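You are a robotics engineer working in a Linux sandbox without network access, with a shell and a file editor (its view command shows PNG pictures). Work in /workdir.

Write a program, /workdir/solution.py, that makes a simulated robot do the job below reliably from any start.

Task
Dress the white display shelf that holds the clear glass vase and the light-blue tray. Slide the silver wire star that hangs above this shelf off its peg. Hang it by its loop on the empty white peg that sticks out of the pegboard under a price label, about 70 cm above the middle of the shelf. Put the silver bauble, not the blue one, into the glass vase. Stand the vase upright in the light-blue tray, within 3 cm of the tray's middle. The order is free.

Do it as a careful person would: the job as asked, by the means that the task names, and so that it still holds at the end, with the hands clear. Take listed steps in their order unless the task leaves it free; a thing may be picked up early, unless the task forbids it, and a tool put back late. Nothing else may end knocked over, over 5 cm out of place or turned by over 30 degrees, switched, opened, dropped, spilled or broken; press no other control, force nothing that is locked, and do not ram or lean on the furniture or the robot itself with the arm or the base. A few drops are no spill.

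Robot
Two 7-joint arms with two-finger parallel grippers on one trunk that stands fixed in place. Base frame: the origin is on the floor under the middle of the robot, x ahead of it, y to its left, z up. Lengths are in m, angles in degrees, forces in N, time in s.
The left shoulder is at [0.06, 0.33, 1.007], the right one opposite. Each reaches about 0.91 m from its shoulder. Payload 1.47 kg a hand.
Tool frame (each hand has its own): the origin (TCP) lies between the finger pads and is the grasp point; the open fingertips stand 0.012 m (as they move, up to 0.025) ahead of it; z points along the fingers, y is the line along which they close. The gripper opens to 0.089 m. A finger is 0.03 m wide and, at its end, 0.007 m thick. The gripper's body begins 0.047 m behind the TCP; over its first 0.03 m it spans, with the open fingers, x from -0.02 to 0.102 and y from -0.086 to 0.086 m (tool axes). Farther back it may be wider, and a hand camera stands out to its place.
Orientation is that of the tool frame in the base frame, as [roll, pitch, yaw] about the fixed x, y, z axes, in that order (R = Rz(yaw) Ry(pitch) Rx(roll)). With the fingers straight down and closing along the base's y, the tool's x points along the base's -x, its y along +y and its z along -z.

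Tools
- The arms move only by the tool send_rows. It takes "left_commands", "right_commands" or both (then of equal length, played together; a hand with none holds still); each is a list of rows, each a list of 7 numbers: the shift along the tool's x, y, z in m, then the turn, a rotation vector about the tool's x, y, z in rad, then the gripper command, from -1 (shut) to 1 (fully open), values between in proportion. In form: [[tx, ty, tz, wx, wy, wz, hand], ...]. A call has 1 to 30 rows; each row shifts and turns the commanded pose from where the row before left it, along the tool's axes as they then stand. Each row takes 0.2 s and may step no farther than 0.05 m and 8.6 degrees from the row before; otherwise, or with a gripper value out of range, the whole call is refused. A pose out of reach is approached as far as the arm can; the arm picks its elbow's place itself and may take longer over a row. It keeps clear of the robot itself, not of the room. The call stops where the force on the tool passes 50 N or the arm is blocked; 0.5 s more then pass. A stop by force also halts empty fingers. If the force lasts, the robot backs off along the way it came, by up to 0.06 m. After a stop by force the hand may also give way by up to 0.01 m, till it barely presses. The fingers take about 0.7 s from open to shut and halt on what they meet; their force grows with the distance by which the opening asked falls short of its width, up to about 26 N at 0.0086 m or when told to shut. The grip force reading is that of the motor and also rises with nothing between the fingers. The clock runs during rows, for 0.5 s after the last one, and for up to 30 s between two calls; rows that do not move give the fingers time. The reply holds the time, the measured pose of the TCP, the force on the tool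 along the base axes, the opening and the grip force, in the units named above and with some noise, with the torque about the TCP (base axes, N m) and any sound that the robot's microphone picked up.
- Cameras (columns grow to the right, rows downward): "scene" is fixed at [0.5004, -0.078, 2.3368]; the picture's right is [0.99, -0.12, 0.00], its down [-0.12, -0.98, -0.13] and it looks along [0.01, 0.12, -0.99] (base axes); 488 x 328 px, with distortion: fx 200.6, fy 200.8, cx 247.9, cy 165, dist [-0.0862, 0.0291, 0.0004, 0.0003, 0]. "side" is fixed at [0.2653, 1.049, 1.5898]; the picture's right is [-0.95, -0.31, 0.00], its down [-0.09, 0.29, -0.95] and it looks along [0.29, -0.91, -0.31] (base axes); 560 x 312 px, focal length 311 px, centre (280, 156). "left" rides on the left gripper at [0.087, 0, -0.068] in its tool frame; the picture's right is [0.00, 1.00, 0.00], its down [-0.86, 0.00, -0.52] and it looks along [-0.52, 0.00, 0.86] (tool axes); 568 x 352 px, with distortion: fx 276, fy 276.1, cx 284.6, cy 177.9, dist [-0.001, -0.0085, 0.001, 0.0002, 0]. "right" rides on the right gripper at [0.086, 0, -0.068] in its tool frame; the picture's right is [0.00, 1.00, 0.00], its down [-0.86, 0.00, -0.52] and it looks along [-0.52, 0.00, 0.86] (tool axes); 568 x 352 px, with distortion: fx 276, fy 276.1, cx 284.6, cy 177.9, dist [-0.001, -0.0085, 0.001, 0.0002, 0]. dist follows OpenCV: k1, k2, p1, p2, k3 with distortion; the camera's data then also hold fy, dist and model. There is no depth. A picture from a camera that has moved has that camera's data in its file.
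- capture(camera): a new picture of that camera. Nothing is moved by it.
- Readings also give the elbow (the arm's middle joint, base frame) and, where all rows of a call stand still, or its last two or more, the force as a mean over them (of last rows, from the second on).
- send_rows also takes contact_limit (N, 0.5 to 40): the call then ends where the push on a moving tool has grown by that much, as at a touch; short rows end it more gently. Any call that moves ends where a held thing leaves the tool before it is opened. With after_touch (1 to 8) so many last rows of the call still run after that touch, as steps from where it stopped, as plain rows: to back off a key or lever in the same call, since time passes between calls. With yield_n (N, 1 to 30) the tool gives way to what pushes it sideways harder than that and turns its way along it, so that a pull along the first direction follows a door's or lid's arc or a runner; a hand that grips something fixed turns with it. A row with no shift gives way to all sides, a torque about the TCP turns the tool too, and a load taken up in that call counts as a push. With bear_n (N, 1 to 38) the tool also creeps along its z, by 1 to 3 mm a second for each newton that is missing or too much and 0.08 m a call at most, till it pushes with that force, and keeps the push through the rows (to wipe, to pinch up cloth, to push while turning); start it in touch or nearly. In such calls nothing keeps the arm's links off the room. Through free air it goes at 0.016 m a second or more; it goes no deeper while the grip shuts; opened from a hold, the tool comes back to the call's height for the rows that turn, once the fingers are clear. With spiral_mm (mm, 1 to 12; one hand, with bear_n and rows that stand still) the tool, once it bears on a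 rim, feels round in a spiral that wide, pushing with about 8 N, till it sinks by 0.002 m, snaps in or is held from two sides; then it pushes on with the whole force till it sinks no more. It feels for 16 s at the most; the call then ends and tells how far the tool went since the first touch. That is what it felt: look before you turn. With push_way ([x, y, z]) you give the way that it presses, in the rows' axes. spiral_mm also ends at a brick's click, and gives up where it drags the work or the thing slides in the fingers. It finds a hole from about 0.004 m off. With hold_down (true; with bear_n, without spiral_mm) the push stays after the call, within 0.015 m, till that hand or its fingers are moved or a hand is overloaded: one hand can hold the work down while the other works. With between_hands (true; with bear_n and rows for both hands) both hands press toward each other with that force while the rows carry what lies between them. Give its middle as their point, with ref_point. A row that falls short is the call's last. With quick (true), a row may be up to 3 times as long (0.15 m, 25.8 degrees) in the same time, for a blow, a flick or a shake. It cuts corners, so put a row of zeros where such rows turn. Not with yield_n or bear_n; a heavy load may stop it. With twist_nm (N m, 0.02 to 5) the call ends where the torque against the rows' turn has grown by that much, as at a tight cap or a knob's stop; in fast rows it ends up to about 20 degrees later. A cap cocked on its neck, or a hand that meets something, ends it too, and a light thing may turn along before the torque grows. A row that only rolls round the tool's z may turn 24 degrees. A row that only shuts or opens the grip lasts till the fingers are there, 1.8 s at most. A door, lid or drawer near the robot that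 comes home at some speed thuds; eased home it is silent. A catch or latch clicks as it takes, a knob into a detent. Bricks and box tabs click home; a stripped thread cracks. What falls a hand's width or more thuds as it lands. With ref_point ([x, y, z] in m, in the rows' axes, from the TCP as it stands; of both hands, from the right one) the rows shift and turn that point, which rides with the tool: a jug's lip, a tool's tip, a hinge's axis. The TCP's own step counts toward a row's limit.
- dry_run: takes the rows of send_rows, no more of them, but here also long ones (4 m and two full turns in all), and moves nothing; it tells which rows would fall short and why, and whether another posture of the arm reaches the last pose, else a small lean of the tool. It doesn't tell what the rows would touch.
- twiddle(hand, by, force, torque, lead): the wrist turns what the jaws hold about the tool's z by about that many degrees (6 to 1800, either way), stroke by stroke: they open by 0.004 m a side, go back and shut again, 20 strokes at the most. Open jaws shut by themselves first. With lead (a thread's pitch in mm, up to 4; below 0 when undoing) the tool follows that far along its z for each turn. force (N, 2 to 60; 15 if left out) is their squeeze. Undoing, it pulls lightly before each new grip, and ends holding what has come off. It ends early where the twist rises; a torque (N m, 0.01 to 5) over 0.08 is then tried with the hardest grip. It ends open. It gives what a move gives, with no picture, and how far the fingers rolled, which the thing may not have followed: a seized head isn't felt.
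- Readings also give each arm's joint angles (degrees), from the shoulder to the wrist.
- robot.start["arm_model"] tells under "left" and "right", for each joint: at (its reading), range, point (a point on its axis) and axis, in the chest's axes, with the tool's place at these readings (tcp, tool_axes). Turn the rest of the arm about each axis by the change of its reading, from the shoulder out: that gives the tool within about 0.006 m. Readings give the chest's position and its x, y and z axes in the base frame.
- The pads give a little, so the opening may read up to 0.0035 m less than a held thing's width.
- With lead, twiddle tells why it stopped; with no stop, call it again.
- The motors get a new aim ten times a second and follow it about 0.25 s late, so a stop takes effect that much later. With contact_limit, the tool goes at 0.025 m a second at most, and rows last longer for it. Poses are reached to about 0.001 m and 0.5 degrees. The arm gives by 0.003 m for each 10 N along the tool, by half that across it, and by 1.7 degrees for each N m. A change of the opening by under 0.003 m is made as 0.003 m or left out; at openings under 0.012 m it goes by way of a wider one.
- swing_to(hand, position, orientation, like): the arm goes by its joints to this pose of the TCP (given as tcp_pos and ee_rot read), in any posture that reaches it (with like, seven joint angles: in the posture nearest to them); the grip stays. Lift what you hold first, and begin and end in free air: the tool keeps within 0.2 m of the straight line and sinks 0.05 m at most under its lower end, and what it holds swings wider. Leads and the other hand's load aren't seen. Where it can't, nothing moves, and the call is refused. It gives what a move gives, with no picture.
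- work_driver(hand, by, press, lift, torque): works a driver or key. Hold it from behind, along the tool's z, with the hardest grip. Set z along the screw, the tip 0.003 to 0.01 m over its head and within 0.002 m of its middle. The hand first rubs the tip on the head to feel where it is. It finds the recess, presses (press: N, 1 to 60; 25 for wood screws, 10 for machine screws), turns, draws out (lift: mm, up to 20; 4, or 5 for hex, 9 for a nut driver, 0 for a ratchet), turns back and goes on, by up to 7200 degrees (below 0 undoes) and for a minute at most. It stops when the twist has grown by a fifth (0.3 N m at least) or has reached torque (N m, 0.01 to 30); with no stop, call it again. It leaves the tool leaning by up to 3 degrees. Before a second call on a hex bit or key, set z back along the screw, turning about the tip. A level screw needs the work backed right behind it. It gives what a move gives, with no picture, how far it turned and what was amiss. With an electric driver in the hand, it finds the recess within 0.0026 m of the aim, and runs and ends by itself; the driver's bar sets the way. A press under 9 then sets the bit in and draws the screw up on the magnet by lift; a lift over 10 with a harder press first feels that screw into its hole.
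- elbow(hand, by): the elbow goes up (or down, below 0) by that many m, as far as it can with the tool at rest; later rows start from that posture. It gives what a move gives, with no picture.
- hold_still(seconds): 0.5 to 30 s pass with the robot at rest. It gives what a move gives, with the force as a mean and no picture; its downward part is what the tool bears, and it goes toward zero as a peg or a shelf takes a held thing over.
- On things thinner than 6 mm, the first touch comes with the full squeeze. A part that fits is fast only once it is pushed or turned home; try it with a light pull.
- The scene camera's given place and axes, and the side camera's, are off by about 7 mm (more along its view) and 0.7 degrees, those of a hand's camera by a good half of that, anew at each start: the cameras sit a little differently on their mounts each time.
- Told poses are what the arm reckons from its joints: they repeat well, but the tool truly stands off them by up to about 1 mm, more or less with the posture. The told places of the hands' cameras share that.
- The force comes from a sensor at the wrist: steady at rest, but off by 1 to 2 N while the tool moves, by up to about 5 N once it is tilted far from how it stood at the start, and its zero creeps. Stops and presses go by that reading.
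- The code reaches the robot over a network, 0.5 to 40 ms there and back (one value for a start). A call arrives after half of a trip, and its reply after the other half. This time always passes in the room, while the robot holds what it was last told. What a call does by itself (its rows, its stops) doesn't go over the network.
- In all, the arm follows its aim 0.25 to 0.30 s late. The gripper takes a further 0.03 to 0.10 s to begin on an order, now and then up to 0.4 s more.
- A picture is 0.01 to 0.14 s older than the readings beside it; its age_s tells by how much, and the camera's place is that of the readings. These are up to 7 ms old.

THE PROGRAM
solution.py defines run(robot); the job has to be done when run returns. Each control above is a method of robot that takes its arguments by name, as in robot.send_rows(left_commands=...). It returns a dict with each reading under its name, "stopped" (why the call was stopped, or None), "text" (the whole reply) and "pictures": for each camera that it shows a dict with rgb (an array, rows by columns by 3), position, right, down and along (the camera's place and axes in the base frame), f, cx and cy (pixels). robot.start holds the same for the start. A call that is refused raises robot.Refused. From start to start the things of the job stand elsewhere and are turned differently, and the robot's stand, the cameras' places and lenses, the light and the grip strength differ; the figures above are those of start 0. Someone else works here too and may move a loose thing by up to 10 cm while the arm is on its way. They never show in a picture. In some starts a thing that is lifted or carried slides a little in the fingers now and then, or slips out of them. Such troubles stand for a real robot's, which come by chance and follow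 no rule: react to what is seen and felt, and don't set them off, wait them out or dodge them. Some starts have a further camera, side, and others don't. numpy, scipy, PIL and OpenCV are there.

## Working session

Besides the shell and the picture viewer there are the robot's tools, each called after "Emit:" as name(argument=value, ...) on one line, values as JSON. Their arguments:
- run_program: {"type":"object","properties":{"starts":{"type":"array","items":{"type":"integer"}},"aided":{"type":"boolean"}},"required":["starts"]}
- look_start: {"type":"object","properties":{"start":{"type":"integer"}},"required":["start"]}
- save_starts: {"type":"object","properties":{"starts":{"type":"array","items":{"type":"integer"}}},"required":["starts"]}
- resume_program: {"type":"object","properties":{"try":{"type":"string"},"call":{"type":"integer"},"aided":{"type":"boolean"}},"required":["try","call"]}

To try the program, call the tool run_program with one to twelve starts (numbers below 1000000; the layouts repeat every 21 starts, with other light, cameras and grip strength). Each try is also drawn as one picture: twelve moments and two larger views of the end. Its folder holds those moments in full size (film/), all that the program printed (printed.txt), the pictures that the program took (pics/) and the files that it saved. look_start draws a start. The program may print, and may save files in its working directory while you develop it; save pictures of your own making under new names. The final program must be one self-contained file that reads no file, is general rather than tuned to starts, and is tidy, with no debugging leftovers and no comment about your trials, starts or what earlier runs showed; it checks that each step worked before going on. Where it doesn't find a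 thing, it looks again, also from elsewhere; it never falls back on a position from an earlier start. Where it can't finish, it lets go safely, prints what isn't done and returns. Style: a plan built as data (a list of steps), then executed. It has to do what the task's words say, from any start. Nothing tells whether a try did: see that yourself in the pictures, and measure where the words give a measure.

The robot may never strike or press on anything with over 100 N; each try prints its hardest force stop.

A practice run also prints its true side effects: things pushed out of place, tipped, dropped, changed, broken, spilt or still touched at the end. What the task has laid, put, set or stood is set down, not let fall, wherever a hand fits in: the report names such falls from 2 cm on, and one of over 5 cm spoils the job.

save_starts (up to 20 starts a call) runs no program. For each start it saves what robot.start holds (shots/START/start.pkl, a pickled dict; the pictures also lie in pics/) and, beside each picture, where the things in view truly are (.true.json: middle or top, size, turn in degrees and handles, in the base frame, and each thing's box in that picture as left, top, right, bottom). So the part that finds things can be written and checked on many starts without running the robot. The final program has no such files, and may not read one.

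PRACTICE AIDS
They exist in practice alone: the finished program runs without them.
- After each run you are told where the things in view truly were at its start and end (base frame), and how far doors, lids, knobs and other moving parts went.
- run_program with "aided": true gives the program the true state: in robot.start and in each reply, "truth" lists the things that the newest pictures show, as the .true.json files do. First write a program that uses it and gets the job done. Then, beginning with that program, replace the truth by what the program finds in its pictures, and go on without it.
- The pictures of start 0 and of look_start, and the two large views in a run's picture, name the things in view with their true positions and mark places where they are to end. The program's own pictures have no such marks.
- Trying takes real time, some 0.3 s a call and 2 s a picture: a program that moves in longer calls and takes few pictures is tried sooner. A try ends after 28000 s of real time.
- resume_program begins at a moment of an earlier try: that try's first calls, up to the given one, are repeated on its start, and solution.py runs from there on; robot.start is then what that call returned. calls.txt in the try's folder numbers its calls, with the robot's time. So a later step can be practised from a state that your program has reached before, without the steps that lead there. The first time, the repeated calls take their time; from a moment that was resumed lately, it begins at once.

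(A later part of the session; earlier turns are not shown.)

Emit:
run_program(starts=[126,127,128,129,130,131,132,133,134,135])

```text
start 126: the program ran to its end; ended at 347 s after 142 calls; force stops 0; side effects: none; picture: runs/037_start126/film.png
truly, at the start (base frame, m): wire star middle [0.596, 0.384, 1.275], turned -90.0 degrees; picture peg top [0.69, -0.011, 1.458], turned -90.0 degrees; round bauble middle [0.59, 0.142, 0.797], turned 109.0 degrees; vase top [0.557, -0.455, 0.772], turned 169.0 degrees; faceted glass vase middle [0.557, -0.455, 0.904], turned 169.0 degrees; weighing tray floor top [0.599, -0.022, 0.762], turned 7.0 degrees
truly, at the end (base frame, m): wire star middle [0.685, -0.011, 1.245], turned -90.0 degrees; picture peg top [0.69, -0.011, 1.458], turned -90.0 degrees; round bauble middle [0.596, -0.039, 0.81], turned 32.0 degrees; vase top [0.599, -0.02, 0.774], turned 175.0 degrees; faceted glass vase middle [0.599, -0.02, 0.906], turned 175.0 degrees; weighing tray floor top [0.599, -0.022, 0.762], turned 7.0 degrees; small glitter penguin middle [0.624, -0.663, 1.138], turned -60.0 degrees; small glitter penguin middle [0.691, -0.814, 1.138], turned -80.0 degrees

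start 127: the program ran to its end; ended at 308 s after 116 calls; force stops 0; side effects: none; picture: runs/037_start127/film.png
truly, at the start (base frame, m): wire star middle [0.596, 0.334, 1.275], turned -90.0 degrees; picture peg top [0.69, -0.061, 1.458], turned -90.0 degrees; round bauble middle [0.669, -0.094, 0.797], turned 9.0 degrees; vase top [0.601, -0.467, 0.772], turned -91.0 degrees; faceted glass vase middle [0.601, -0.467, 0.904], turned -91.0 degrees; weighing tray floor top [0.684, -0.247, 0.762], turned -162.0 degrees
truly, at the end (base frame, m): wire star middle [0.621, -0.061, 1.245], turned -90.0 degrees; picture peg top [0.69, -0.061, 1.458], turned -90.0 degrees; round bauble middle [0.705, -0.237, 0.81], turned 3.0 degrees; vase top [0.686, -0.248, 0.774], turned -91.0 degrees; faceted glass vase middle [0.686, -0.248, 0.906], turned -91.0 degrees; weighing tray floor top [0.684, -0.247, 0.762], turned -162.0 degrees; small glitter penguin middle [0.624, -0.713, 1.138], turned -60.0 degrees

start 128: the program ran to its end; ended at 333 s after 127 calls; force stops 0; side effects: none; picture: runs/037_start128/film.png
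truly, at the start (base frame, m): wire star middle [0.596, 0.484, 1.275], turned -90.0 degrees; picture peg top [0.69, 0.089, 1.458], turned -90.0 degrees; round bauble middle [0.751, 0.205, 0.797], turned -16.0 degrees; faceted glass vase middle [0.705, -0.325, 0.904], turned 46.0 degrees; weighing tray floor top [0.654, -0.109, 0.762], turned 92.0 degrees; small glitter penguin middle [0.624, -0.563, 1.138], turned -60.0 degrees
truly, at the end (base frame, m): wire star middle [0.619, 0.089, 1.245], turned -90.0 degrees; picture peg top [0.69, 0.089, 1.458], turned -90.0 degrees; round bauble middle [0.634, -0.121, 0.809], turned -77.0 degrees; vase top [0.654, -0.107, 0.774], turned 43.0 degrees; faceted glass vase middle [0.654, -0.107, 0.906], turned 43.0 degrees; weighing tray floor top [0.654, -0.109, 0.762], turned 91.0 degrees; small glitter penguin middle [0.624, -0.563, 1.138], turned -60.0 degrees; small glitter penguin middle [0.691, -0.714, 1.138], turned -80.0 degrees

start 129: the program ran to its end; ended at 342 s after 133 calls; force stops 0; side effects: none; picture: runs/037_start129/film.png
truly, at the start (base frame, m): wire star middle [0.596, 0.384, 1.275], turned -90.0 degrees; picture peg top [0.69, -0.011, 1.458], turned -90.0 degrees; round bauble middle [0.682, 0.332, 0.797], turned 168.0 degrees; vase top [0.554, -0.375, 0.772], turned 71.0 degrees; faceted glass vase middle [0.554, -0.375, 0.904], turned 71.0 degrees; weighing tray floor top [0.547, -0.097, 0.762], turned -176.0 degrees
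truly, at the end (base frame, m): wire star middle [0.637, -0.012, 1.245], turned -90.0 degrees; picture peg top [0.69, -0.011, 1.458], turned -90.0 degrees; round bauble middle [0.531, -0.101, 0.799], turned -76.0 degrees; vase top [0.549, -0.096, 0.774], turned 71.0 degrees; faceted glass vase middle [0.549, -0.096, 0.906], turned 71.0 degrees; weighing tray floor top [0.547, -0.097, 0.762], turned -177.0 degrees; small glitter penguin middle [0.624, -0.663, 1.138], turned -60.0 degrees

start 130: the program ran to its end; ended at 390 s after 157 calls; force stops 0; side effects: none; picture: runs/037_start130/film.png
truly, at the start (base frame, m): wire star middle [0.496, 0.534, 1.275], turned -90.0 degrees; picture peg top [0.59, 0.139, 1.458], turned -90.0 degrees; round bauble middle [0.622, 0.054, 0.797], turned 144.0 degrees; vase top [0.558, -0.318, 0.772], turned 177.0 degrees; faceted glass vase middle [0.558, -0.318, 0.904], turned 177.0 degrees; weighing tray floor top [0.486, 0.087, 0.762], turned 91.0 degrees; small glitter penguin middle [0.524, -0.513, 1.138], turned -60.0 degrees; small glitter penguin middle [0.591, -0.664, 1.138], turned -80.0 degrees
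truly, at the end (base frame, m): wire star middle [0.578, 0.138, 1.245], turned -90.0 degrees; picture peg top [0.59, 0.139, 1.458], turned -90.0 degrees; round bauble middle [0.473, 0.082, 0.81], turned 161.0 degrees; vase top [0.487, 0.095, 0.774], turned 173.0 degrees; faceted glass vase middle [0.487, 0.095, 0.906], turned 173.0 degrees; weighing tray floor top [0.486, 0.094, 0.762], turned 91.0 degrees; small glitter penguin middle [0.524, -0.513, 1.138], turned -60.0 degrees; small glitter penguin middle [0.591, -0.664, 1.138], turned -80.0 degrees; small glitter penguin middle [0.539, -0.84, 1.138], turned -87.0 degrees

start 131: the program ran to its end; ended at 375 s after 145 calls; force stops 0; side effects: none; picture: runs/037_start131/film.png
truly, at the start (base frame, m): wire star middle [0.596, 0.484, 1.275], turned -90.0 degrees; picture peg top [0.69, 0.089, 1.458], turned -90.0 degrees; round bauble middle [0.73, -0.132, 0.797], turned 44.0 degrees; vase top [0.63, -0.321, 0.772], turned -42.0 degrees; faceted glass vase middle [0.63, -0.321, 0.904], turned -42.0 degrees; weighing tray floor top [0.586, 0.034, 0.762], turned -35.0 degrees; small glitter penguin middle [0.624, -0.563, 1.138], turned -60.0 degrees
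truly, at the end (base frame, m): wire star middle [0.685, 0.089, 1.245], turned -89.0 degrees; picture peg top [0.69, 0.089, 1.458], turned -90.0 degrees; round bauble middle [0.58, 0.052, 0.809], turned 26.0 degrees; vase top [0.588, 0.033, 0.774], turned -41.0 degrees; faceted glass vase middle [0.588, 0.033, 0.906], turned -41.0 degrees; weighing tray floor top [0.586, 0.034, 0.762], turned -35.0 degrees; small glitter penguin middle [0.624, -0.563, 1.138], turned -60.0 degrees; small glitter penguin middle [0.691, -0.714, 1.138], turned -80.0 degrees

start 132: the program ran to its end; ended at 315 s after 120 calls; force stops 0; side effects: none; picture: runs/037_start132/film.png
truly, at the start (base frame, m): wire star middle [0.546, 0.434, 1.275], turned -90.0 degrees; picture peg top [0.64, 0.039, 1.458], turned -90.0 degrees; round bauble middle [0.703, -0.096, 0.797], turned -4.0 degrees; vase top [0.499, -0.36, 0.772], turned 63.0 degrees; faceted glass vase middle [0.499, -0.36, 0.904], turned 63.0 degrees; weighing tray floor top [0.531, -0.08, 0.762], turned -30.0 degrees; small glitter penguin middle [0.574, -0.613, 1.138], turned -60.0 degrees
truly, at the end (base frame, m): wire star middle [0.63, 0.038, 1.245], turned -89.0 degrees; picture peg top [0.64, 0.039, 1.458], turned -90.0 degrees; round bauble middle [0.523, -0.097, 0.81], turned -44.0 degrees; vase top [0.533, -0.077, 0.774], turned 63.0 degrees; faceted glass vase middle [0.533, -0.077, 0.906], turned 63.0 degrees; weighing tray floor top [0.531, -0.08, 0.762], turned -30.0 degrees; small glitter penguin middle [0.574, -0.613, 1.138], turned -60.0 degrees; small glitter penguin middle [0.641, -0.764, 1.138], turned -80.0 degrees

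start 133: the program ran to its end; ended at 340 s after 141 calls; force stops 0; side effects: none; picture: runs/037_start133/film.png
truly, at the start (base frame, m): wire star middle [0.546, 0.434, 1.275], turned -90.0 degrees; picture peg top [0.64, 0.039, 1.458], turned -90.0 degrees; round bauble middle [0.61, 0.271, 0.797], turned 80.0 degrees; vase top [0.554, -0.289, 0.772], turned -102.0 degrees; faceted glass vase middle [0.554, -0.289, 0.904], turned -102.0 degrees; weighing tray floor top [0.503, 0.068, 0.762], turned 173.0 degrees; small glitter penguin middle [0.574, -0.613, 1.138], turned -60.0 degrees
truly, at the end (base frame, m): wire star middle [0.606, 0.039, 1.245], turned -90.0 degrees; picture peg top [0.64, 0.039, 1.458], turned -90.0 degrees; round bauble middle [0.498, 0.047, 0.81], turned 9.0 degrees; vase top [0.504, 0.069, 0.774], turned -107.0 degrees; faceted glass vase middle [0.504, 0.069, 0.906], turned -107.0 degrees; weighing tray floor top [0.503, 0.068, 0.762], turned 173.0 degrees; small glitter penguin middle [0.574, -0.613, 1.138], turned -60.0 degrees; small glitter penguin middle [0.641, -0.764, 1.138], turned -80.0 degrees

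start 134: the program ran to its end; ended at 319 s after 127 calls; force stops 0; side effects: none; picture: runs/037_start134/film.png
truly, at the start (base frame, m): wire star middle [0.496, 0.434, 1.275], turned -90.0 degrees; picture peg top [0.59, 0.039, 1.458], turned -90.0 degrees; round bauble middle [0.625, -0.092, 0.797], turned 63.0 degrees; vase top [0.487, -0.388, 0.772], turned -177.0 degrees; faceted glass vase middle [0.487, -0.388, 0.904], turned -177.0 degrees; weighing tray floor top [0.469, -0.212, 0.762], turned -90.0 degrees; small glitter penguin middle [0.524, -0.613, 1.138], turned -60.0 degrees
truly, at the end (base frame, m): wire star middle [0.52, 0.038, 1.245], turned -90.0 degrees; picture peg top [0.59, 0.039, 1.458], turned -90.0 degrees; round bauble middle [0.464, -0.193, 0.808], turned 25.0 degrees; vase top [0.474, -0.213, 0.774], turned -177.0 degrees; faceted glass vase middle [0.474, -0.213, 0.906], turned -177.0 degrees; weighing tray floor top [0.469, -0.212, 0.762], turned -90.0 degrees; small glitter penguin middle [0.524, -0.613, 1.138], turned -60.0 degrees; small glitter penguin middle [0.591, -0.764, 1.138], turned -80.0 degrees

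start 135: the program ran to its end; ended at 313 s after 125 calls; force stops 0; side effects: none; picture: runs/037_start135/film.png
truly, at the start (base frame, m): wire star middle [0.546, 0.384, 1.275], turned -90.0 degrees; picture peg top [0.64, -0.011, 1.458], turned -90.0 degrees; round bauble middle [0.541, 0.05, 0.797], turned 19.0 degrees; vase top [0.554, -0.375, 0.772], turned -179.0 degrees; faceted glass vase middle [0.554, -0.375, 0.904], turned -179.0 degrees; weighing tray floor top [0.5, -0.147, 0.762], turned 173.0 degrees; small glitter penguin middle [0.574, -0.663, 1.138], turned -60.0 degrees
truly, at the end (base frame, m): wire star middle [0.607, -0.011, 1.245], turned -90.0 degrees; picture peg top [0.64, -0.011, 1.458], turned -90.0 degrees; round bauble middle [0.491, -0.165, 0.81], turned -31.0 degrees; vase top [0.502, -0.145, 0.774], turned -179.0 degrees; faceted glass vase middle [0.502, -0.145, 0.906], turned -179.0 degrees; weighing tray floor top [0.5, -0.147, 0.762], turned 173.0 degrees; small glitter penguin middle [0.574, -0.663, 1.138], turned -60.0 degrees
```

```bash
cd /workdir; for d in runs/037_start*; do echo "== $d"; cat $d/printed.txt | head -20; done
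```

```text
== runs/037_start126
== runs/037_start127
== runs/037_start128
== runs/037_start129
== runs/037_start130
== runs/037_start131
== runs/037_start132
== runs/037_start133
== runs/037_start134
== runs/037_start135
```

View /workdir/runs/037_start130/film.png

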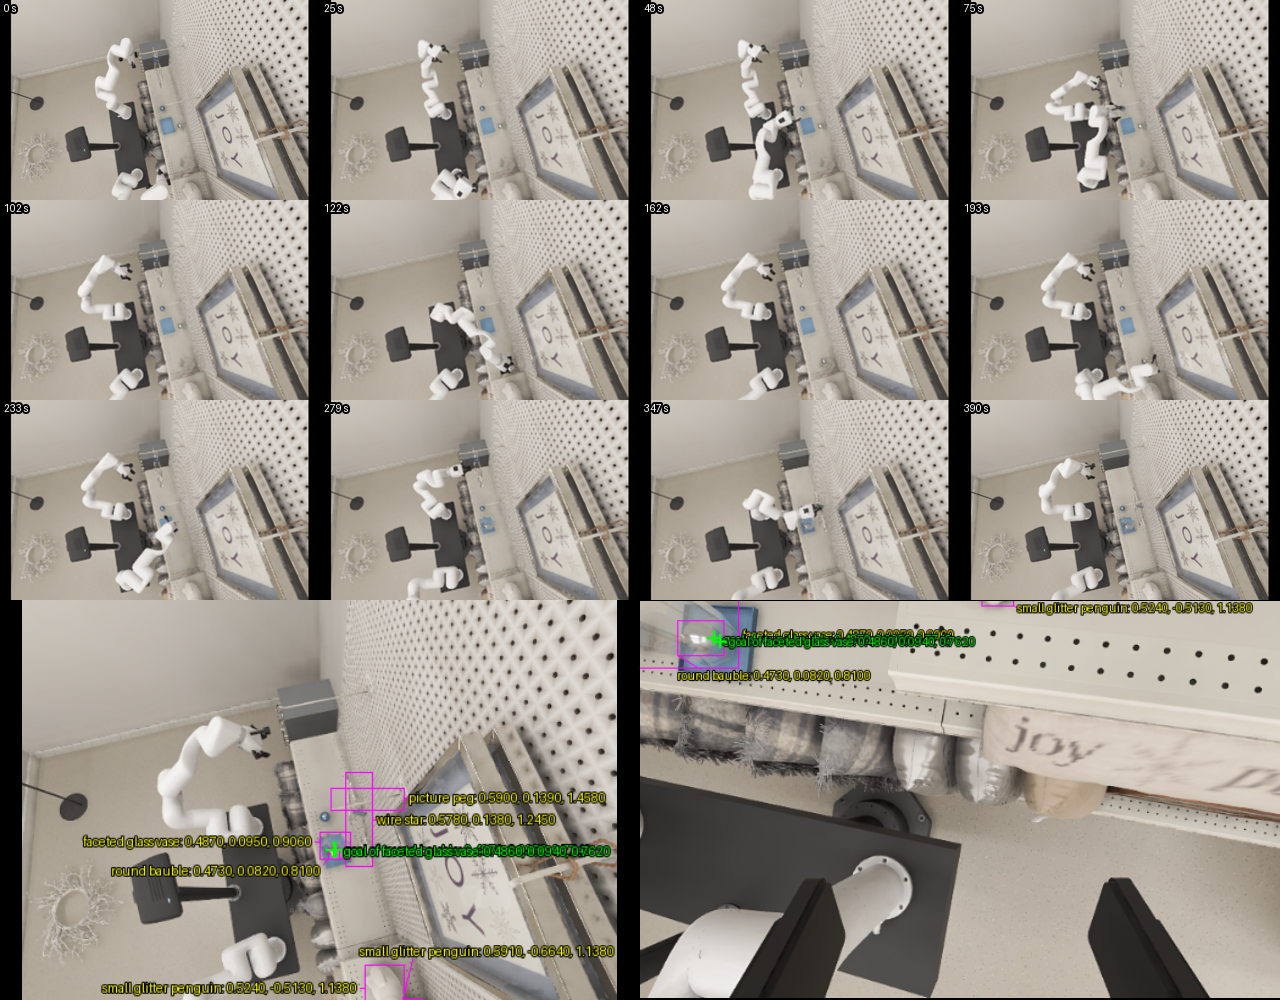

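Emit:
run_program(starts=[136,137,138,139,140,141,142,143,144,145,146])

```text
start 136: the program ran to its end; ended at 318 s after 123 calls; force stops 0; side effects: none; picture: runs/038_start136/film.png
truly, at the start (base frame, m): wire star middle [0.496, 0.334, 1.275], turned -90.0 degrees; picture peg top [0.59, -0.061, 1.458], turned -90.0 degrees; round bauble middle [0.56, -0.113, 0.797], turned 85.0 degrees; faceted glass vase middle [0.462, -0.501, 0.904], turned -68.0 degrees; weighing tray floor top [0.605, -0.295, 0.762], turned 2.0 degrees; small glitter penguin middle [0.524, -0.713, 1.138], turned -60.0 degrees
truly, at the end (base frame, m): wire star middle [0.517, -0.062, 1.245], turned -90.0 degrees; picture peg top [0.59, -0.061, 1.458], turned -90.0 degrees; round bauble middle [0.617, -0.282, 0.81], turned 25.0 degrees; vase top [0.608, -0.3, 0.774], turned -68.0 degrees; faceted glass vase middle [0.608, -0.3, 0.906], turned -68.0 degrees; weighing tray floor top [0.605, -0.295, 0.762], turned 2.0 degrees; small glitter penguin middle [0.524, -0.713, 1.138], turned -60.0 degrees

start 137: the program ran to its end; ended at 327 s after 125 calls; force stops 0; side effects: none; picture: runs/038_start137/film.png
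truly, at the start (base frame, m): wire star middle [0.546, 0.384, 1.275], turned -90.0 degrees; picture peg top [0.64, -0.011, 1.458], turned -90.0 degrees; round bauble middle [0.558, 0.118, 0.797], turned 50.0 degrees; vase top [0.583, -0.378, 0.772], turned 87.0 degrees; faceted glass vase middle [0.583, -0.378, 0.904], turned 87.0 degrees; weighing tray floor top [0.568, -0.051, 0.762], turned 178.0 degrees; small glitter penguin middle [0.574, -0.663, 1.138], turned -60.0 degrees
truly, at the end (base frame, m): wire star middle [0.645, -0.011, 1.245], turned -90.0 degrees; picture peg top [0.64, -0.011, 1.458], turned -90.0 degrees; round bauble middle [0.552, -0.06, 0.81], turned -11.0 degrees; vase top [0.57, -0.049, 0.774], turned 87.0 degrees; faceted glass vase middle [0.57, -0.049, 0.906], turned 87.0 degrees; weighing tray floor top [0.568, -0.051, 0.762], turned 178.0 degrees; small glitter penguin middle [0.574, -0.663, 1.138], turned -60.0 degrees; small glitter penguin middle [0.641, -0.814, 1.138], turned -80.0 degrees

start 138: the program ran to its end; ended at 345 s after 134 calls; force stops 0; side effects: none; picture: runs/038_start138/film.png
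truly, at the start (base frame, m): wire star middle [0.696, 0.434, 1.275], turned -90.0 degrees; picture peg top [0.79, 0.039, 1.458], turned -90.0 degrees; round bauble middle [0.752, 0.138, 0.797], turned -128.0 degrees; vase top [0.766, -0.384, 0.772], turned -26.0 degrees; faceted glass vase middle [0.766, -0.384, 0.904], turned -26.0 degrees; weighing tray floor top [0.735, -0.178, 0.762], turned -156.0 degrees
truly, at the end (base frame, m): wire star middle [0.719, 0.038, 1.245], turned -91.0 degrees; picture peg top [0.79, 0.039, 1.458], turned -90.0 degrees; round bauble middle [0.72, -0.192, 0.809], turned 170.0 degrees; vase top [0.74, -0.179, 0.774], turned -27.0 degrees; faceted glass vase middle [0.74, -0.179, 0.906], turned -27.0 degrees; weighing tray floor top [0.735, -0.178, 0.762], turned -156.0 degrees; small glitter penguin middle [0.724, -0.613, 1.138], turned -60.0 degrees

start 139: the program ran to its end; ended at 337 s after 126 calls; force stops 0; side effects: none; picture: runs/038_start139/film.png
truly, at the start (base frame, m): wire star middle [0.596, 0.434, 1.275], turned -90.0 degrees; picture peg top [0.69, 0.039, 1.458], turned -90.0 degrees; round bauble middle [0.645, 0.263, 0.797], turned 40.0 degrees; vase top [0.61, -0.091, 0.772], turned -180.0 degrees; faceted glass vase middle [0.61, -0.091, 0.904], turned -180.0 degrees; weighing tray floor top [0.618, 0.111, 0.762], turned 7.0 degrees; small glitter penguin middle [0.624, -0.613, 1.138], turned -60.0 degrees
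truly, at the end (base frame, m): wire star middle [0.697, 0.041, 1.245], turned -90.0 degrees; picture peg top [0.69, 0.039, 1.458], turned -90.0 degrees; round bauble middle [0.629, 0.118, 0.811], turned -18.0 degrees; vase top [0.618, 0.111, 0.774], turned -135.0 degrees; faceted glass vase middle [0.618, 0.11, 0.906], turned -135.0 degrees; weighing tray floor top [0.618, 0.111, 0.762], turned 7.0 degrees; small glitter penguin middle [0.624, -0.613, 1.138], turned -60.0 degrees

start 140: the program ran to its end; ended at 331 s after 125 calls; force stops 0; side effects: none; picture: runs/038_start140/film.png
truly, at the start (base frame, m): wire star middle [0.546, 0.484, 1.275], turned -90.0 degrees; picture peg top [0.64, 0.089, 1.458], turned -90.0 degrees; round bauble middle [0.682, 0.043, 0.797], turned -91.0 degrees; vase top [0.608, -0.351, 0.772], turned 44.0 degrees; faceted glass vase middle [0.608, -0.351, 0.904], turned 44.0 degrees; weighing tray floor top [0.514, 0.177, 0.762], turned 180.0 degrees; small glitter penguin middle [0.574, -0.563, 1.138], turned -60.0 degrees
truly, at the end (base frame, m): wire star middle [0.61, 0.088, 1.245], turned -90.0 degrees; picture peg top [0.64, 0.089, 1.458], turned -90.0 degrees; round bauble middle [0.507, 0.193, 0.808], turned 56.0 degrees; vase top [0.518, 0.177, 0.774], turned 46.0 degrees; faceted glass vase middle [0.518, 0.177, 0.906], turned 46.0 degrees; weighing tray floor top [0.514, 0.177, 0.762], turned 180.0 degrees; small glitter penguin middle [0.574, -0.563, 1.138], turned -60.0 degrees; small glitter penguin middle [0.641, -0.714, 1.138], turned -80.0 degrees

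start 141: the program ran to its end; ended at 332 s after 143 calls; force stops 0; side effects: none; picture: runs/038_start141/film.png
truly, at the start (base frame, m): wire star middle [0.546, 0.384, 1.275], turned -90.0 degrees; picture peg top [0.64, -0.011, 1.458], turned -90.0 degrees; round bauble middle [0.627, -0.069, 0.797], turned -54.0 degrees; vase top [0.581, -0.467, 0.772], turned 87.0 degrees; faceted glass vase middle [0.581, -0.467, 0.904], turned 87.0 degrees; weighing tray floor top [0.582, -0.267, 0.762], turned 155.0 degrees; small glitter penguin middle [0.574, -0.663, 1.138], turned -60.0 degrees
truly, at the end (base frame, m): wire star middle [0.572, -0.01, 1.245], turned -90.0 degrees; picture peg top [0.64, -0.011, 1.458], turned -90.0 degrees; round bauble middle [0.568, -0.261, 0.811], turned -58.0 degrees; vase top [0.585, -0.268, 0.774], turned 86.0 degrees; faceted glass vase middle [0.585, -0.268, 0.906], turned 86.0 degrees; weighing tray floor top [0.582, -0.267, 0.762], turned 155.0 degrees; small glitter penguin middle [0.574, -0.663, 1.138], turned -60.0 degrees

start 142: the program ran to its end; ended at 345 s after 128 calls; force stops 0; side effects: none; picture: runs/038_start142/film.png
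truly, at the start (base frame, m): wire star middle [0.646, 0.434, 1.275], turned -90.0 degrees; picture peg top [0.74, 0.039, 1.458], turned -90.0 degrees; round bauble middle [0.72, 0.152, 0.797], turned -23.0 degrees; vase top [0.769, -0.248, 0.772], turned 99.0 degrees; faceted glass vase middle [0.769, -0.248, 0.904], turned 99.0 degrees; weighing tray floor top [0.738, -0.038, 0.762], turned -44.0 degrees
truly, at the end (base frame, m): wire star middle [0.67, 0.039, 1.245], turned -90.0 degrees; picture peg top [0.74, 0.039, 1.458], turned -90.0 degrees; round bauble middle [0.753, -0.037, 0.81], turned -71.0 degrees; vase top [0.733, -0.036, 0.774], turned 115.0 degrees; faceted glass vase middle [0.733, -0.036, 0.906], turned 115.0 degrees; weighing tray floor top [0.738, -0.038, 0.762], turned -44.0 degrees; small glitter penguin middle [0.674, -0.613, 1.138], turned -60.0 degrees

start 143: the program ran to its end; ended at 312 s after 124 calls; force stops 0; side effects: none; picture: runs/038_start143/film.png
truly, at the start (base frame, m): wire star middle [0.596, 0.434, 1.275], turned -90.0 degrees; picture peg top [0.69, 0.039, 1.458], turned -90.0 degrees; round bauble middle [0.637, 0.029, 0.797], turned 119.0 degrees; vase top [0.648, -0.402, 0.772], turned -17.0 degrees; faceted glass vase middle [0.648, -0.402, 0.904], turned -17.0 degrees; weighing tray floor top [0.633, -0.163, 0.762], turned -20.0 degrees; small glitter penguin middle [0.624, -0.613, 1.138], turned -60.0 degrees
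truly, at the end (base frame, m): wire star middle [0.619, 0.038, 1.245], turned -90.0 degrees; picture peg top [0.69, 0.039, 1.458], turned -90.0 degrees; round bauble middle [0.615, -0.174, 0.809], turned 76.0 degrees; vase top [0.633, -0.16, 0.774], turned -17.0 degrees; faceted glass vase middle [0.633, -0.16, 0.906], turned -17.0 degrees; weighing tray floor top [0.633, -0.163, 0.762], turned -20.0 degrees; small glitter penguin middle [0.624, -0.613, 1.138], turned -60.0 degrees; small glitter penguin middle [0.691, -0.764, 1.138], turned -80.0 degrees

start 144: the program ran to its end; ended at 326 s after 130 calls; force stops 0; side effects: none; picture: runs/038_start144/film.png
truly, at the start (base frame, m): wire star middle [0.546, 0.434, 1.275], turned -90.0 degrees; picture peg top [0.64, 0.039, 1.458], turned -90.0 degrees; round bauble middle [0.618, 0.357, 0.797], turned -148.0 degrees; vase top [0.669, -0.243, 0.772], turned 28.0 degrees; faceted glass vase middle [0.669, -0.243, 0.904], turned 28.0 degrees; weighing tray floor top [0.521, 0.041, 0.762], turned -179.0 degrees; small glitter penguin middle [0.574, -0.613, 1.138], turned -60.0 degrees
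truly, at the end (base frame, m): wire star middle [0.588, 0.039, 1.245], turned -90.0 degrees; picture peg top [0.64, 0.039, 1.458], turned -90.0 degrees; round bauble middle [0.502, 0.028, 0.81], turned 64.0 degrees; vase top [0.517, 0.042, 0.774], turned 28.0 degrees; faceted glass vase middle [0.517, 0.042, 0.906], turned 28.0 degrees; weighing tray floor top [0.521, 0.041, 0.762], turned -179.0 degrees; small glitter penguin middle [0.574, -0.613, 1.138], turned -60.0 degrees; small glitter penguin middle [0.641, -0.764, 1.138], turned -80.0 degrees

start 145: the program ran to its end; ended at 342 s after 138 calls; force stops 0; side effects: none; picture: runs/038_start145/film.png
truly, at the start (base frame, m): wire star middle [0.546, 0.384, 1.275], turned -90.0 degrees; picture peg top [0.64, -0.011, 1.458], turned -90.0 degrees; round bauble middle [0.625, 0.031, 0.797], turned 6.0 degrees; vase top [0.57, -0.448, 0.772], turned -162.0 degrees; faceted glass vase middle [0.57, -0.448, 0.904], turned -162.0 degrees; weighing tray floor top [0.577, -0.171, 0.762], turned -65.0 degrees; small glitter penguin middle [0.574, -0.663, 1.138], turned -60.0 degrees
truly, at the end (base frame, m): wire star middle [0.668, -0.012, 1.245], turned -91.0 degrees; picture peg top [0.64, -0.011, 1.458], turned -90.0 degrees; round bauble middle [0.563, -0.177, 0.81], turned -47.0 degrees; vase top [0.581, -0.171, 0.774], turned -163.0 degrees; faceted glass vase middle [0.581, -0.171, 0.906], turned -163.0 degrees; weighing tray floor top [0.577, -0.171, 0.762], turned -65.0 degrees; small glitter penguin middle [0.574, -0.663, 1.138], turned -60.0 degrees; small glitter penguin middle [0.641, -0.814, 1.138], turned -80.0 degrees

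start 146: the program ran to its end; ended at 346 s after 130 calls; force stops 0; side effects: none; picture: runs/038_start146/film.png
truly, at the start (base frame, m): wire star middle [0.596, 0.484, 1.275], turned -90.0 degrees; picture peg top [0.69, 0.089, 1.458], turned -90.0 degrees; round bauble middle [0.755, 0.162, 0.797], turned -51.0 degrees; vase top [0.568, -0.269, 0.772], turned 145.0 degrees; faceted glass vase middle [0.568, -0.269, 0.904], turned 145.0 degrees; weighing tray floor top [0.575, -0.024, 0.762], turned 85.0 degrees; small glitter penguin middle [0.624, -0.563, 1.138], turned -60.0 degrees
truly, at the end (base frame, m): wire star middle [0.658, 0.089, 1.245], turned -90.0 degrees; picture peg top [0.69, 0.089, 1.458], turned -90.0 degrees; round bauble middle [0.556, -0.029, 0.809], turned -91.0 degrees; vase top [0.577, -0.023, 0.774], turned 145.0 degrees; faceted glass vase middle [0.577, -0.023, 0.906], turned 145.0 degrees; weighing tray floor top [0.575, -0.024, 0.762], turned 85.0 degrees; small glitter penguin middle [0.624, -0.563, 1.138], turned -60.0 degrees; small glitter penguin middle [0.691, -0.714, 1.138], turned -80.0 degrees
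```

```bash
cd /workdir; for d in runs/038_start*; do echo "== $d $(wc -c < $d/printed.txt)"; head -5 $d/printed.txt; done; ls runs/038_start136/pics | tail -8; ls runs/038_start145/pics | tail -8; ls runs/038_start145/film; md5sum solution.py
```

```text
== runs/038_start136 0
== runs/038_start137 0
== runs/038_start138 0
== runs/038_start139 0
== runs/038_start140 0
== runs/038_start141 0
== runs/038_start142 0
== runs/038_start143 0
== runs/038_start144 0
== runs/038_start145 0
== runs/038_start146 0
114_left.json
114_left.png
118_left.json
118_left.png
120_right.json
120_right.png
149_right.json
149_right.png
130_left.json
130_left.png
134_left.json
134_left.png
136_right.json
136_right.png
165_left.json
165_left.png
00_0s.png
01_26s.png
02_48s.png
03_72s.png
04_96s.png
05_123s.png
06_139s.png
07_166s.png
08_209s.png
09_249s.png
10_295s.png
11_342s.png
6d7baa41cc5318925b5ed0277da6fdac  solution.py
```

```bash
cd /workdir; cat src/i_plan*; grep -n "def " src/h_job*
```

```text
# ---------------------------------------------------------------- the plan

Task = namedtuple("Task", "goal fetch deliver check search put_back waits")
ROUNDS, TRIES = 3, 3


def make_plan(job):
    """The star waits for the rest: on its new peg it is in the way of what goes into the tray."""
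    return [
        Task("put the silver bauble into the vase",
             fetch=[job.clear_hands, job.take_bauble],
             deliver=[job.let_bauble_into_vase],
             check=job.check_bauble,
             search=[job.clear_hands, partial(job.shop.scan_shelf, LOOSE)],
             put_back=job.put_bauble_back, waits=False),
        Task("stand the vase in the middle of the tray",
             fetch=[job.clear_hands, job.take_vase],
             deliver=[job.secure_vase, job.carry_vase_to_tray, job.set_vase_down],
             check=job.check_vase,
             search=[job.clear_hands,
                     partial(job.shop.scan_shelf, ("vase", "tray", "blue bauble"))],
             put_back=job.put_vase_back, waits=False),
        Task("hang the star on the empty peg",
             fetch=[job.clear_hands, job.take_star],
             deliver=[job.slide_star_off, job.hang_star],
             check=job.check_star,
             search=[],
             put_back=job.put_star_back, waits=True),
    ]


def succeeds(*steps):
    """Run steps until one has trouble, and tell whether all went well."""
    try:
        for step in steps:
            step()
    except Trouble as trouble:
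        print(f"Trouble: {trouble}.")
        return False
    return True


def carry_out(job, task):
    """Try a task a few times, and leave nothing in the hands."""
    for _ in range(TRIES):
        if succeeds(*([] if job.hold else task.fetch), *task.deliver, task.check):
            return True
        succeeds(job.let_go_if_lost)
        if not job.hold and succeeds(*task.search, task.check):
            return True
    for last_resort in (task.put_back, job.put_down, job.let_go_if_lost):
        if job.hold:
            succeeds(last_resort)
    return False


def run(robot):
    job = Job(robot)
    undone = make_plan(job)
    if succeeds(job.shop.survey):
        for rounds_left in reversed(range(ROUNDS)):
            for task in list(undone):
                waiting = task.waits and rounds_left > 1 and len(undone) > 1
                if not waiting and not job.hold and carry_out(job, task):
                    undone.remove(task)
        if not succeeds(job.clear_hands):
            print("Not done: take the hands clear.")
    for task in undone:
        print(f"Not done: {task.goal}.")
13:    def __init__(self, robot):
22:    def clear_hands(self):
30:    def reach(self, name, hands, opening, routes, touching):
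52:    def seize(self, name, hands, routes, touching):
54:        def wary_routes():
74:    def holding(self):
77:    def check_hold(self):
81:    def hangs(self):
88:    def believe(self, pose):
92:    def carried(self):
98:    def carry(self, *poses, **options):
106:    def pick_path(self, paths, touching):
118:    def regard(self, helped=False):
139:    def release(self):
148:    def mouth(self):
151:    def take_bauble(self):
164:    def let_bauble_into_vase(self):
165:        def routes():
176:    def put_bauble_back(self):
186:    def look_into_vase(self):
193:    def check_bauble(self):
205:    def tray_floor(self):
208:    def take_vase(self):
209:        def routes():
216:    def vase_over_rim(self):
220:    def secure_vase(self):
242:    def carry_vase(self, goal):
252:    def carry_vase_to_tray(self):
261:    def set_vase_down(self):
269:    def put_vase_back(self):
273:    def check_vase(self):
280:    def entries(self, peg):
283:    def peg_at(self, star):
288:    def take_star(self):
289:        def routes():
303:    def ease_star(self, *poses):
313:    def slide_star_off(self):
325:    def bring_star_before(self, peg):
333:    def hang_star(self, peg="new peg"):
347:    def put_star_back(self):
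351:    def check_star(self):
358:    def put_down(self):
365:    def let_go_if_lost(self):
```

```bash
cd /workdir; sed -n 275,380p src/h_job*; python3 - <<'E'
from PIL import Image
a=[Image.open(p).convert('RGB') for p in ['runs/038_start136/pics/149_right.png','runs/038_start145/pics/165_left.png','runs/038_start136/film/'+sorted(__import__('os').listdir('runs/038_start136/film'))[-1],'runs/038_start145/film/11_342s.png']]
W=max(i.width for i in a);H=max(i.height for i in a)
o=Image.new('RGB',(2*W,2*H))
for k,i in enumerate(a): o.paste(i,((k%2)*W,(k//2)*H))
o.save('dev/final_star.png');print(o.size)
E
```

```text
        if level_distance(self.things["vase"], tray) > 0.02:
            raise Trouble("the vase doesn't stand in the tray's middle")

    # The star.

    def entries(self, peg):
        return star_entries(self.rig.room, self.shop.wall, self.things[peg])

    def peg_at(self, star):
        """The peg that is nearest to the star's loop."""
        loop, pegs = place(star, STAR_EYE), (self.things["old peg"], self.things["new peg"])
        return min(pegs, key=lambda peg: abs(peg.p - loop)[1])

    def take_star(self):
        def routes():
            star = self.things["star"]
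            lifted, free = star_exits(star, self.peg_at(star))
            paths = [Route(cost, [star, lifted, *poses])
                     for cost, poses in star_crossings(free, self.entries("new peg"))]
            return carrying(star_grasps(), paths)

        self.seize("star", HANDS, routes, STAR_AND_PEGS)
        self.carry(shifted(self.hold.home, 0.012 * UP), pace=0.004)
        if not self.hangs():
            self.carry(self.hold.home, pace=0.003, touch=4)
            self.release()
            raise Trouble("the star hasn't come up with the hand")

    def ease_star(self, *poses):
        """Move the star gently through poses. At a touch, back off a little and give False."""
        start = self.carried()
        if not self.carry(*poses, pace=0.01, touch=3):
            return True
        star = self.carried()
        back = start.p - star.p
        self.carry(shifted(star, back * 0.008 / max(np.linalg.norm(back), 0.008)))
        return False

    def slide_star_off(self):
        """Free the star from the peg that it is on or at, if any."""
        touched = False
        for _ in range(4):
            self.regard(helped=touched)
            star = self.carried()
            peg, eye = self.peg_at(star), place(star, STAR_EYE)
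            if abs(eye - peg.p)[1] > 0.05 or eye[0] < peg.p[0] + PEG_TIP[0] - 0.015:
                return
            touched = not self.ease_star(*star_exits(star, peg))
        raise Trouble("the star keeps catching on the peg")

    def bring_star_before(self, peg):
        """Take the star to the front of a peg. Gives the poses that thread it on from there."""
        path = self.pick_path(star_crossings(self.carried(), self.entries(peg)), STAR_AND_PEGS)
        if not self.ease_star(*path[1:4]):
            self.ease_star(shifted(self.carried(), -0.02 * AHEAD))
            raise Trouble("the star has met something on its way")
        return path[4:]

    def hang_star(self, peg="new peg"):
        rig, hand = self.rig, self.hold.hand
        self.bring_star_before(peg)
        self.regard(helped=True)
        *way, seat = self.bring_star_before(peg)
        if not self.ease_star(*way):
            raise Trouble("the star's loop has met the peg")
        free = rig.force(hand)
        for height in np.arange(0.008, -0.012, -0.001):
            self.carry(shifted(seat, height * UP))
            if rig.force(hand)[2] - free[2] > 0.4 * STAR_WEIGHT:
                return self.release()
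        raise Trouble("the peg doesn't take the star's weight")

    def put_star_back(self):
        self.slide_star_off()
        self.hang_star("old peg")

    def check_star(self):
        off = place(self.shop.spot("star"), STAR_APEX) - self.things["new peg"].p
        if off[0] < 0 or np.linalg.norm(off[1:]) > 0.012:
            raise Trouble("the star doesn't hang on the empty peg")

    # After trouble.

    def put_down(self):
        """Lower what the hand holds until it rests on something, and let go of it."""
        p, R = self.carried()
        if not self.carry(Pose(np.r_[p[:2], self.shop.wall.shelf - 0.02], R), pace=0.003, touch=4):
            raise Trouble(f"there is nothing for the {self.hold.name} to rest on")
        self.release()

    def let_go_if_lost(self):
        """Take back a hand that has lost its thing."""
        if self.hold and not self.holding():
            self.release()
(1280, 800)
```

View /workdir/dev/final_star.png

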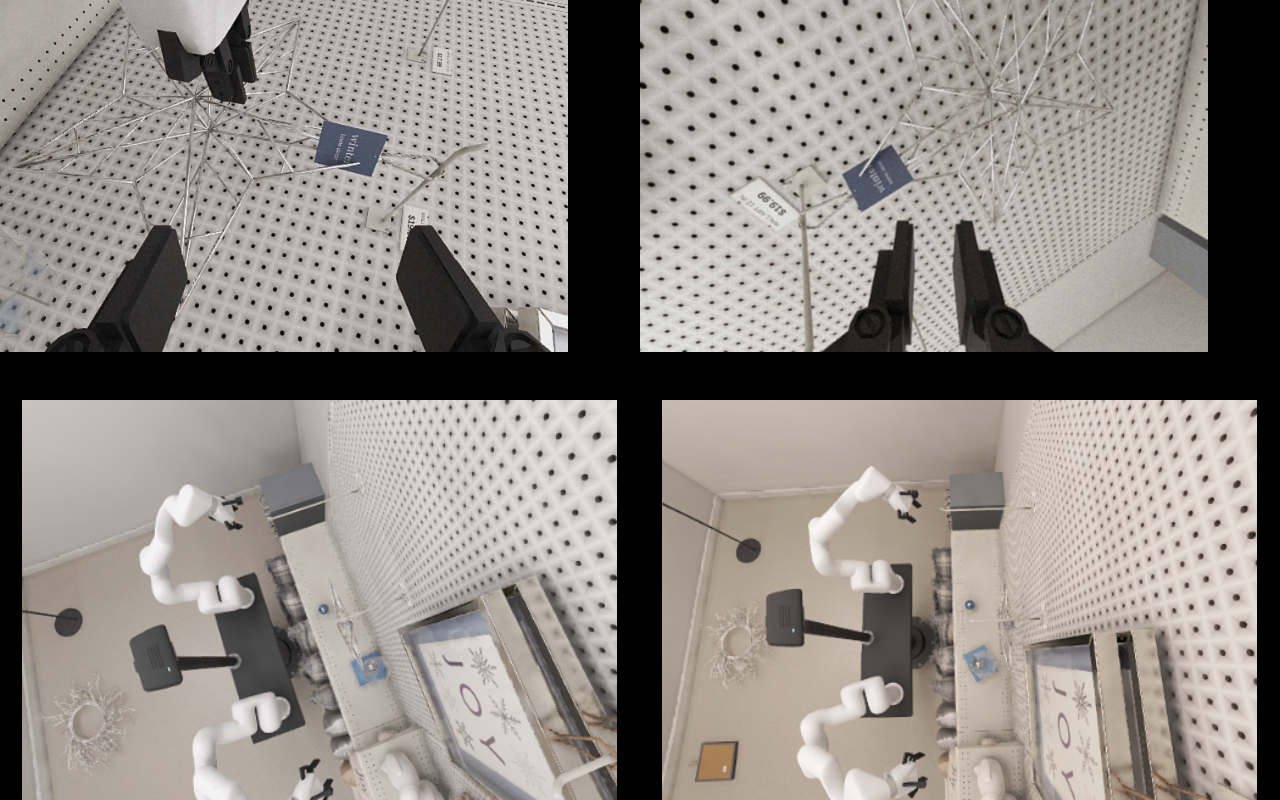

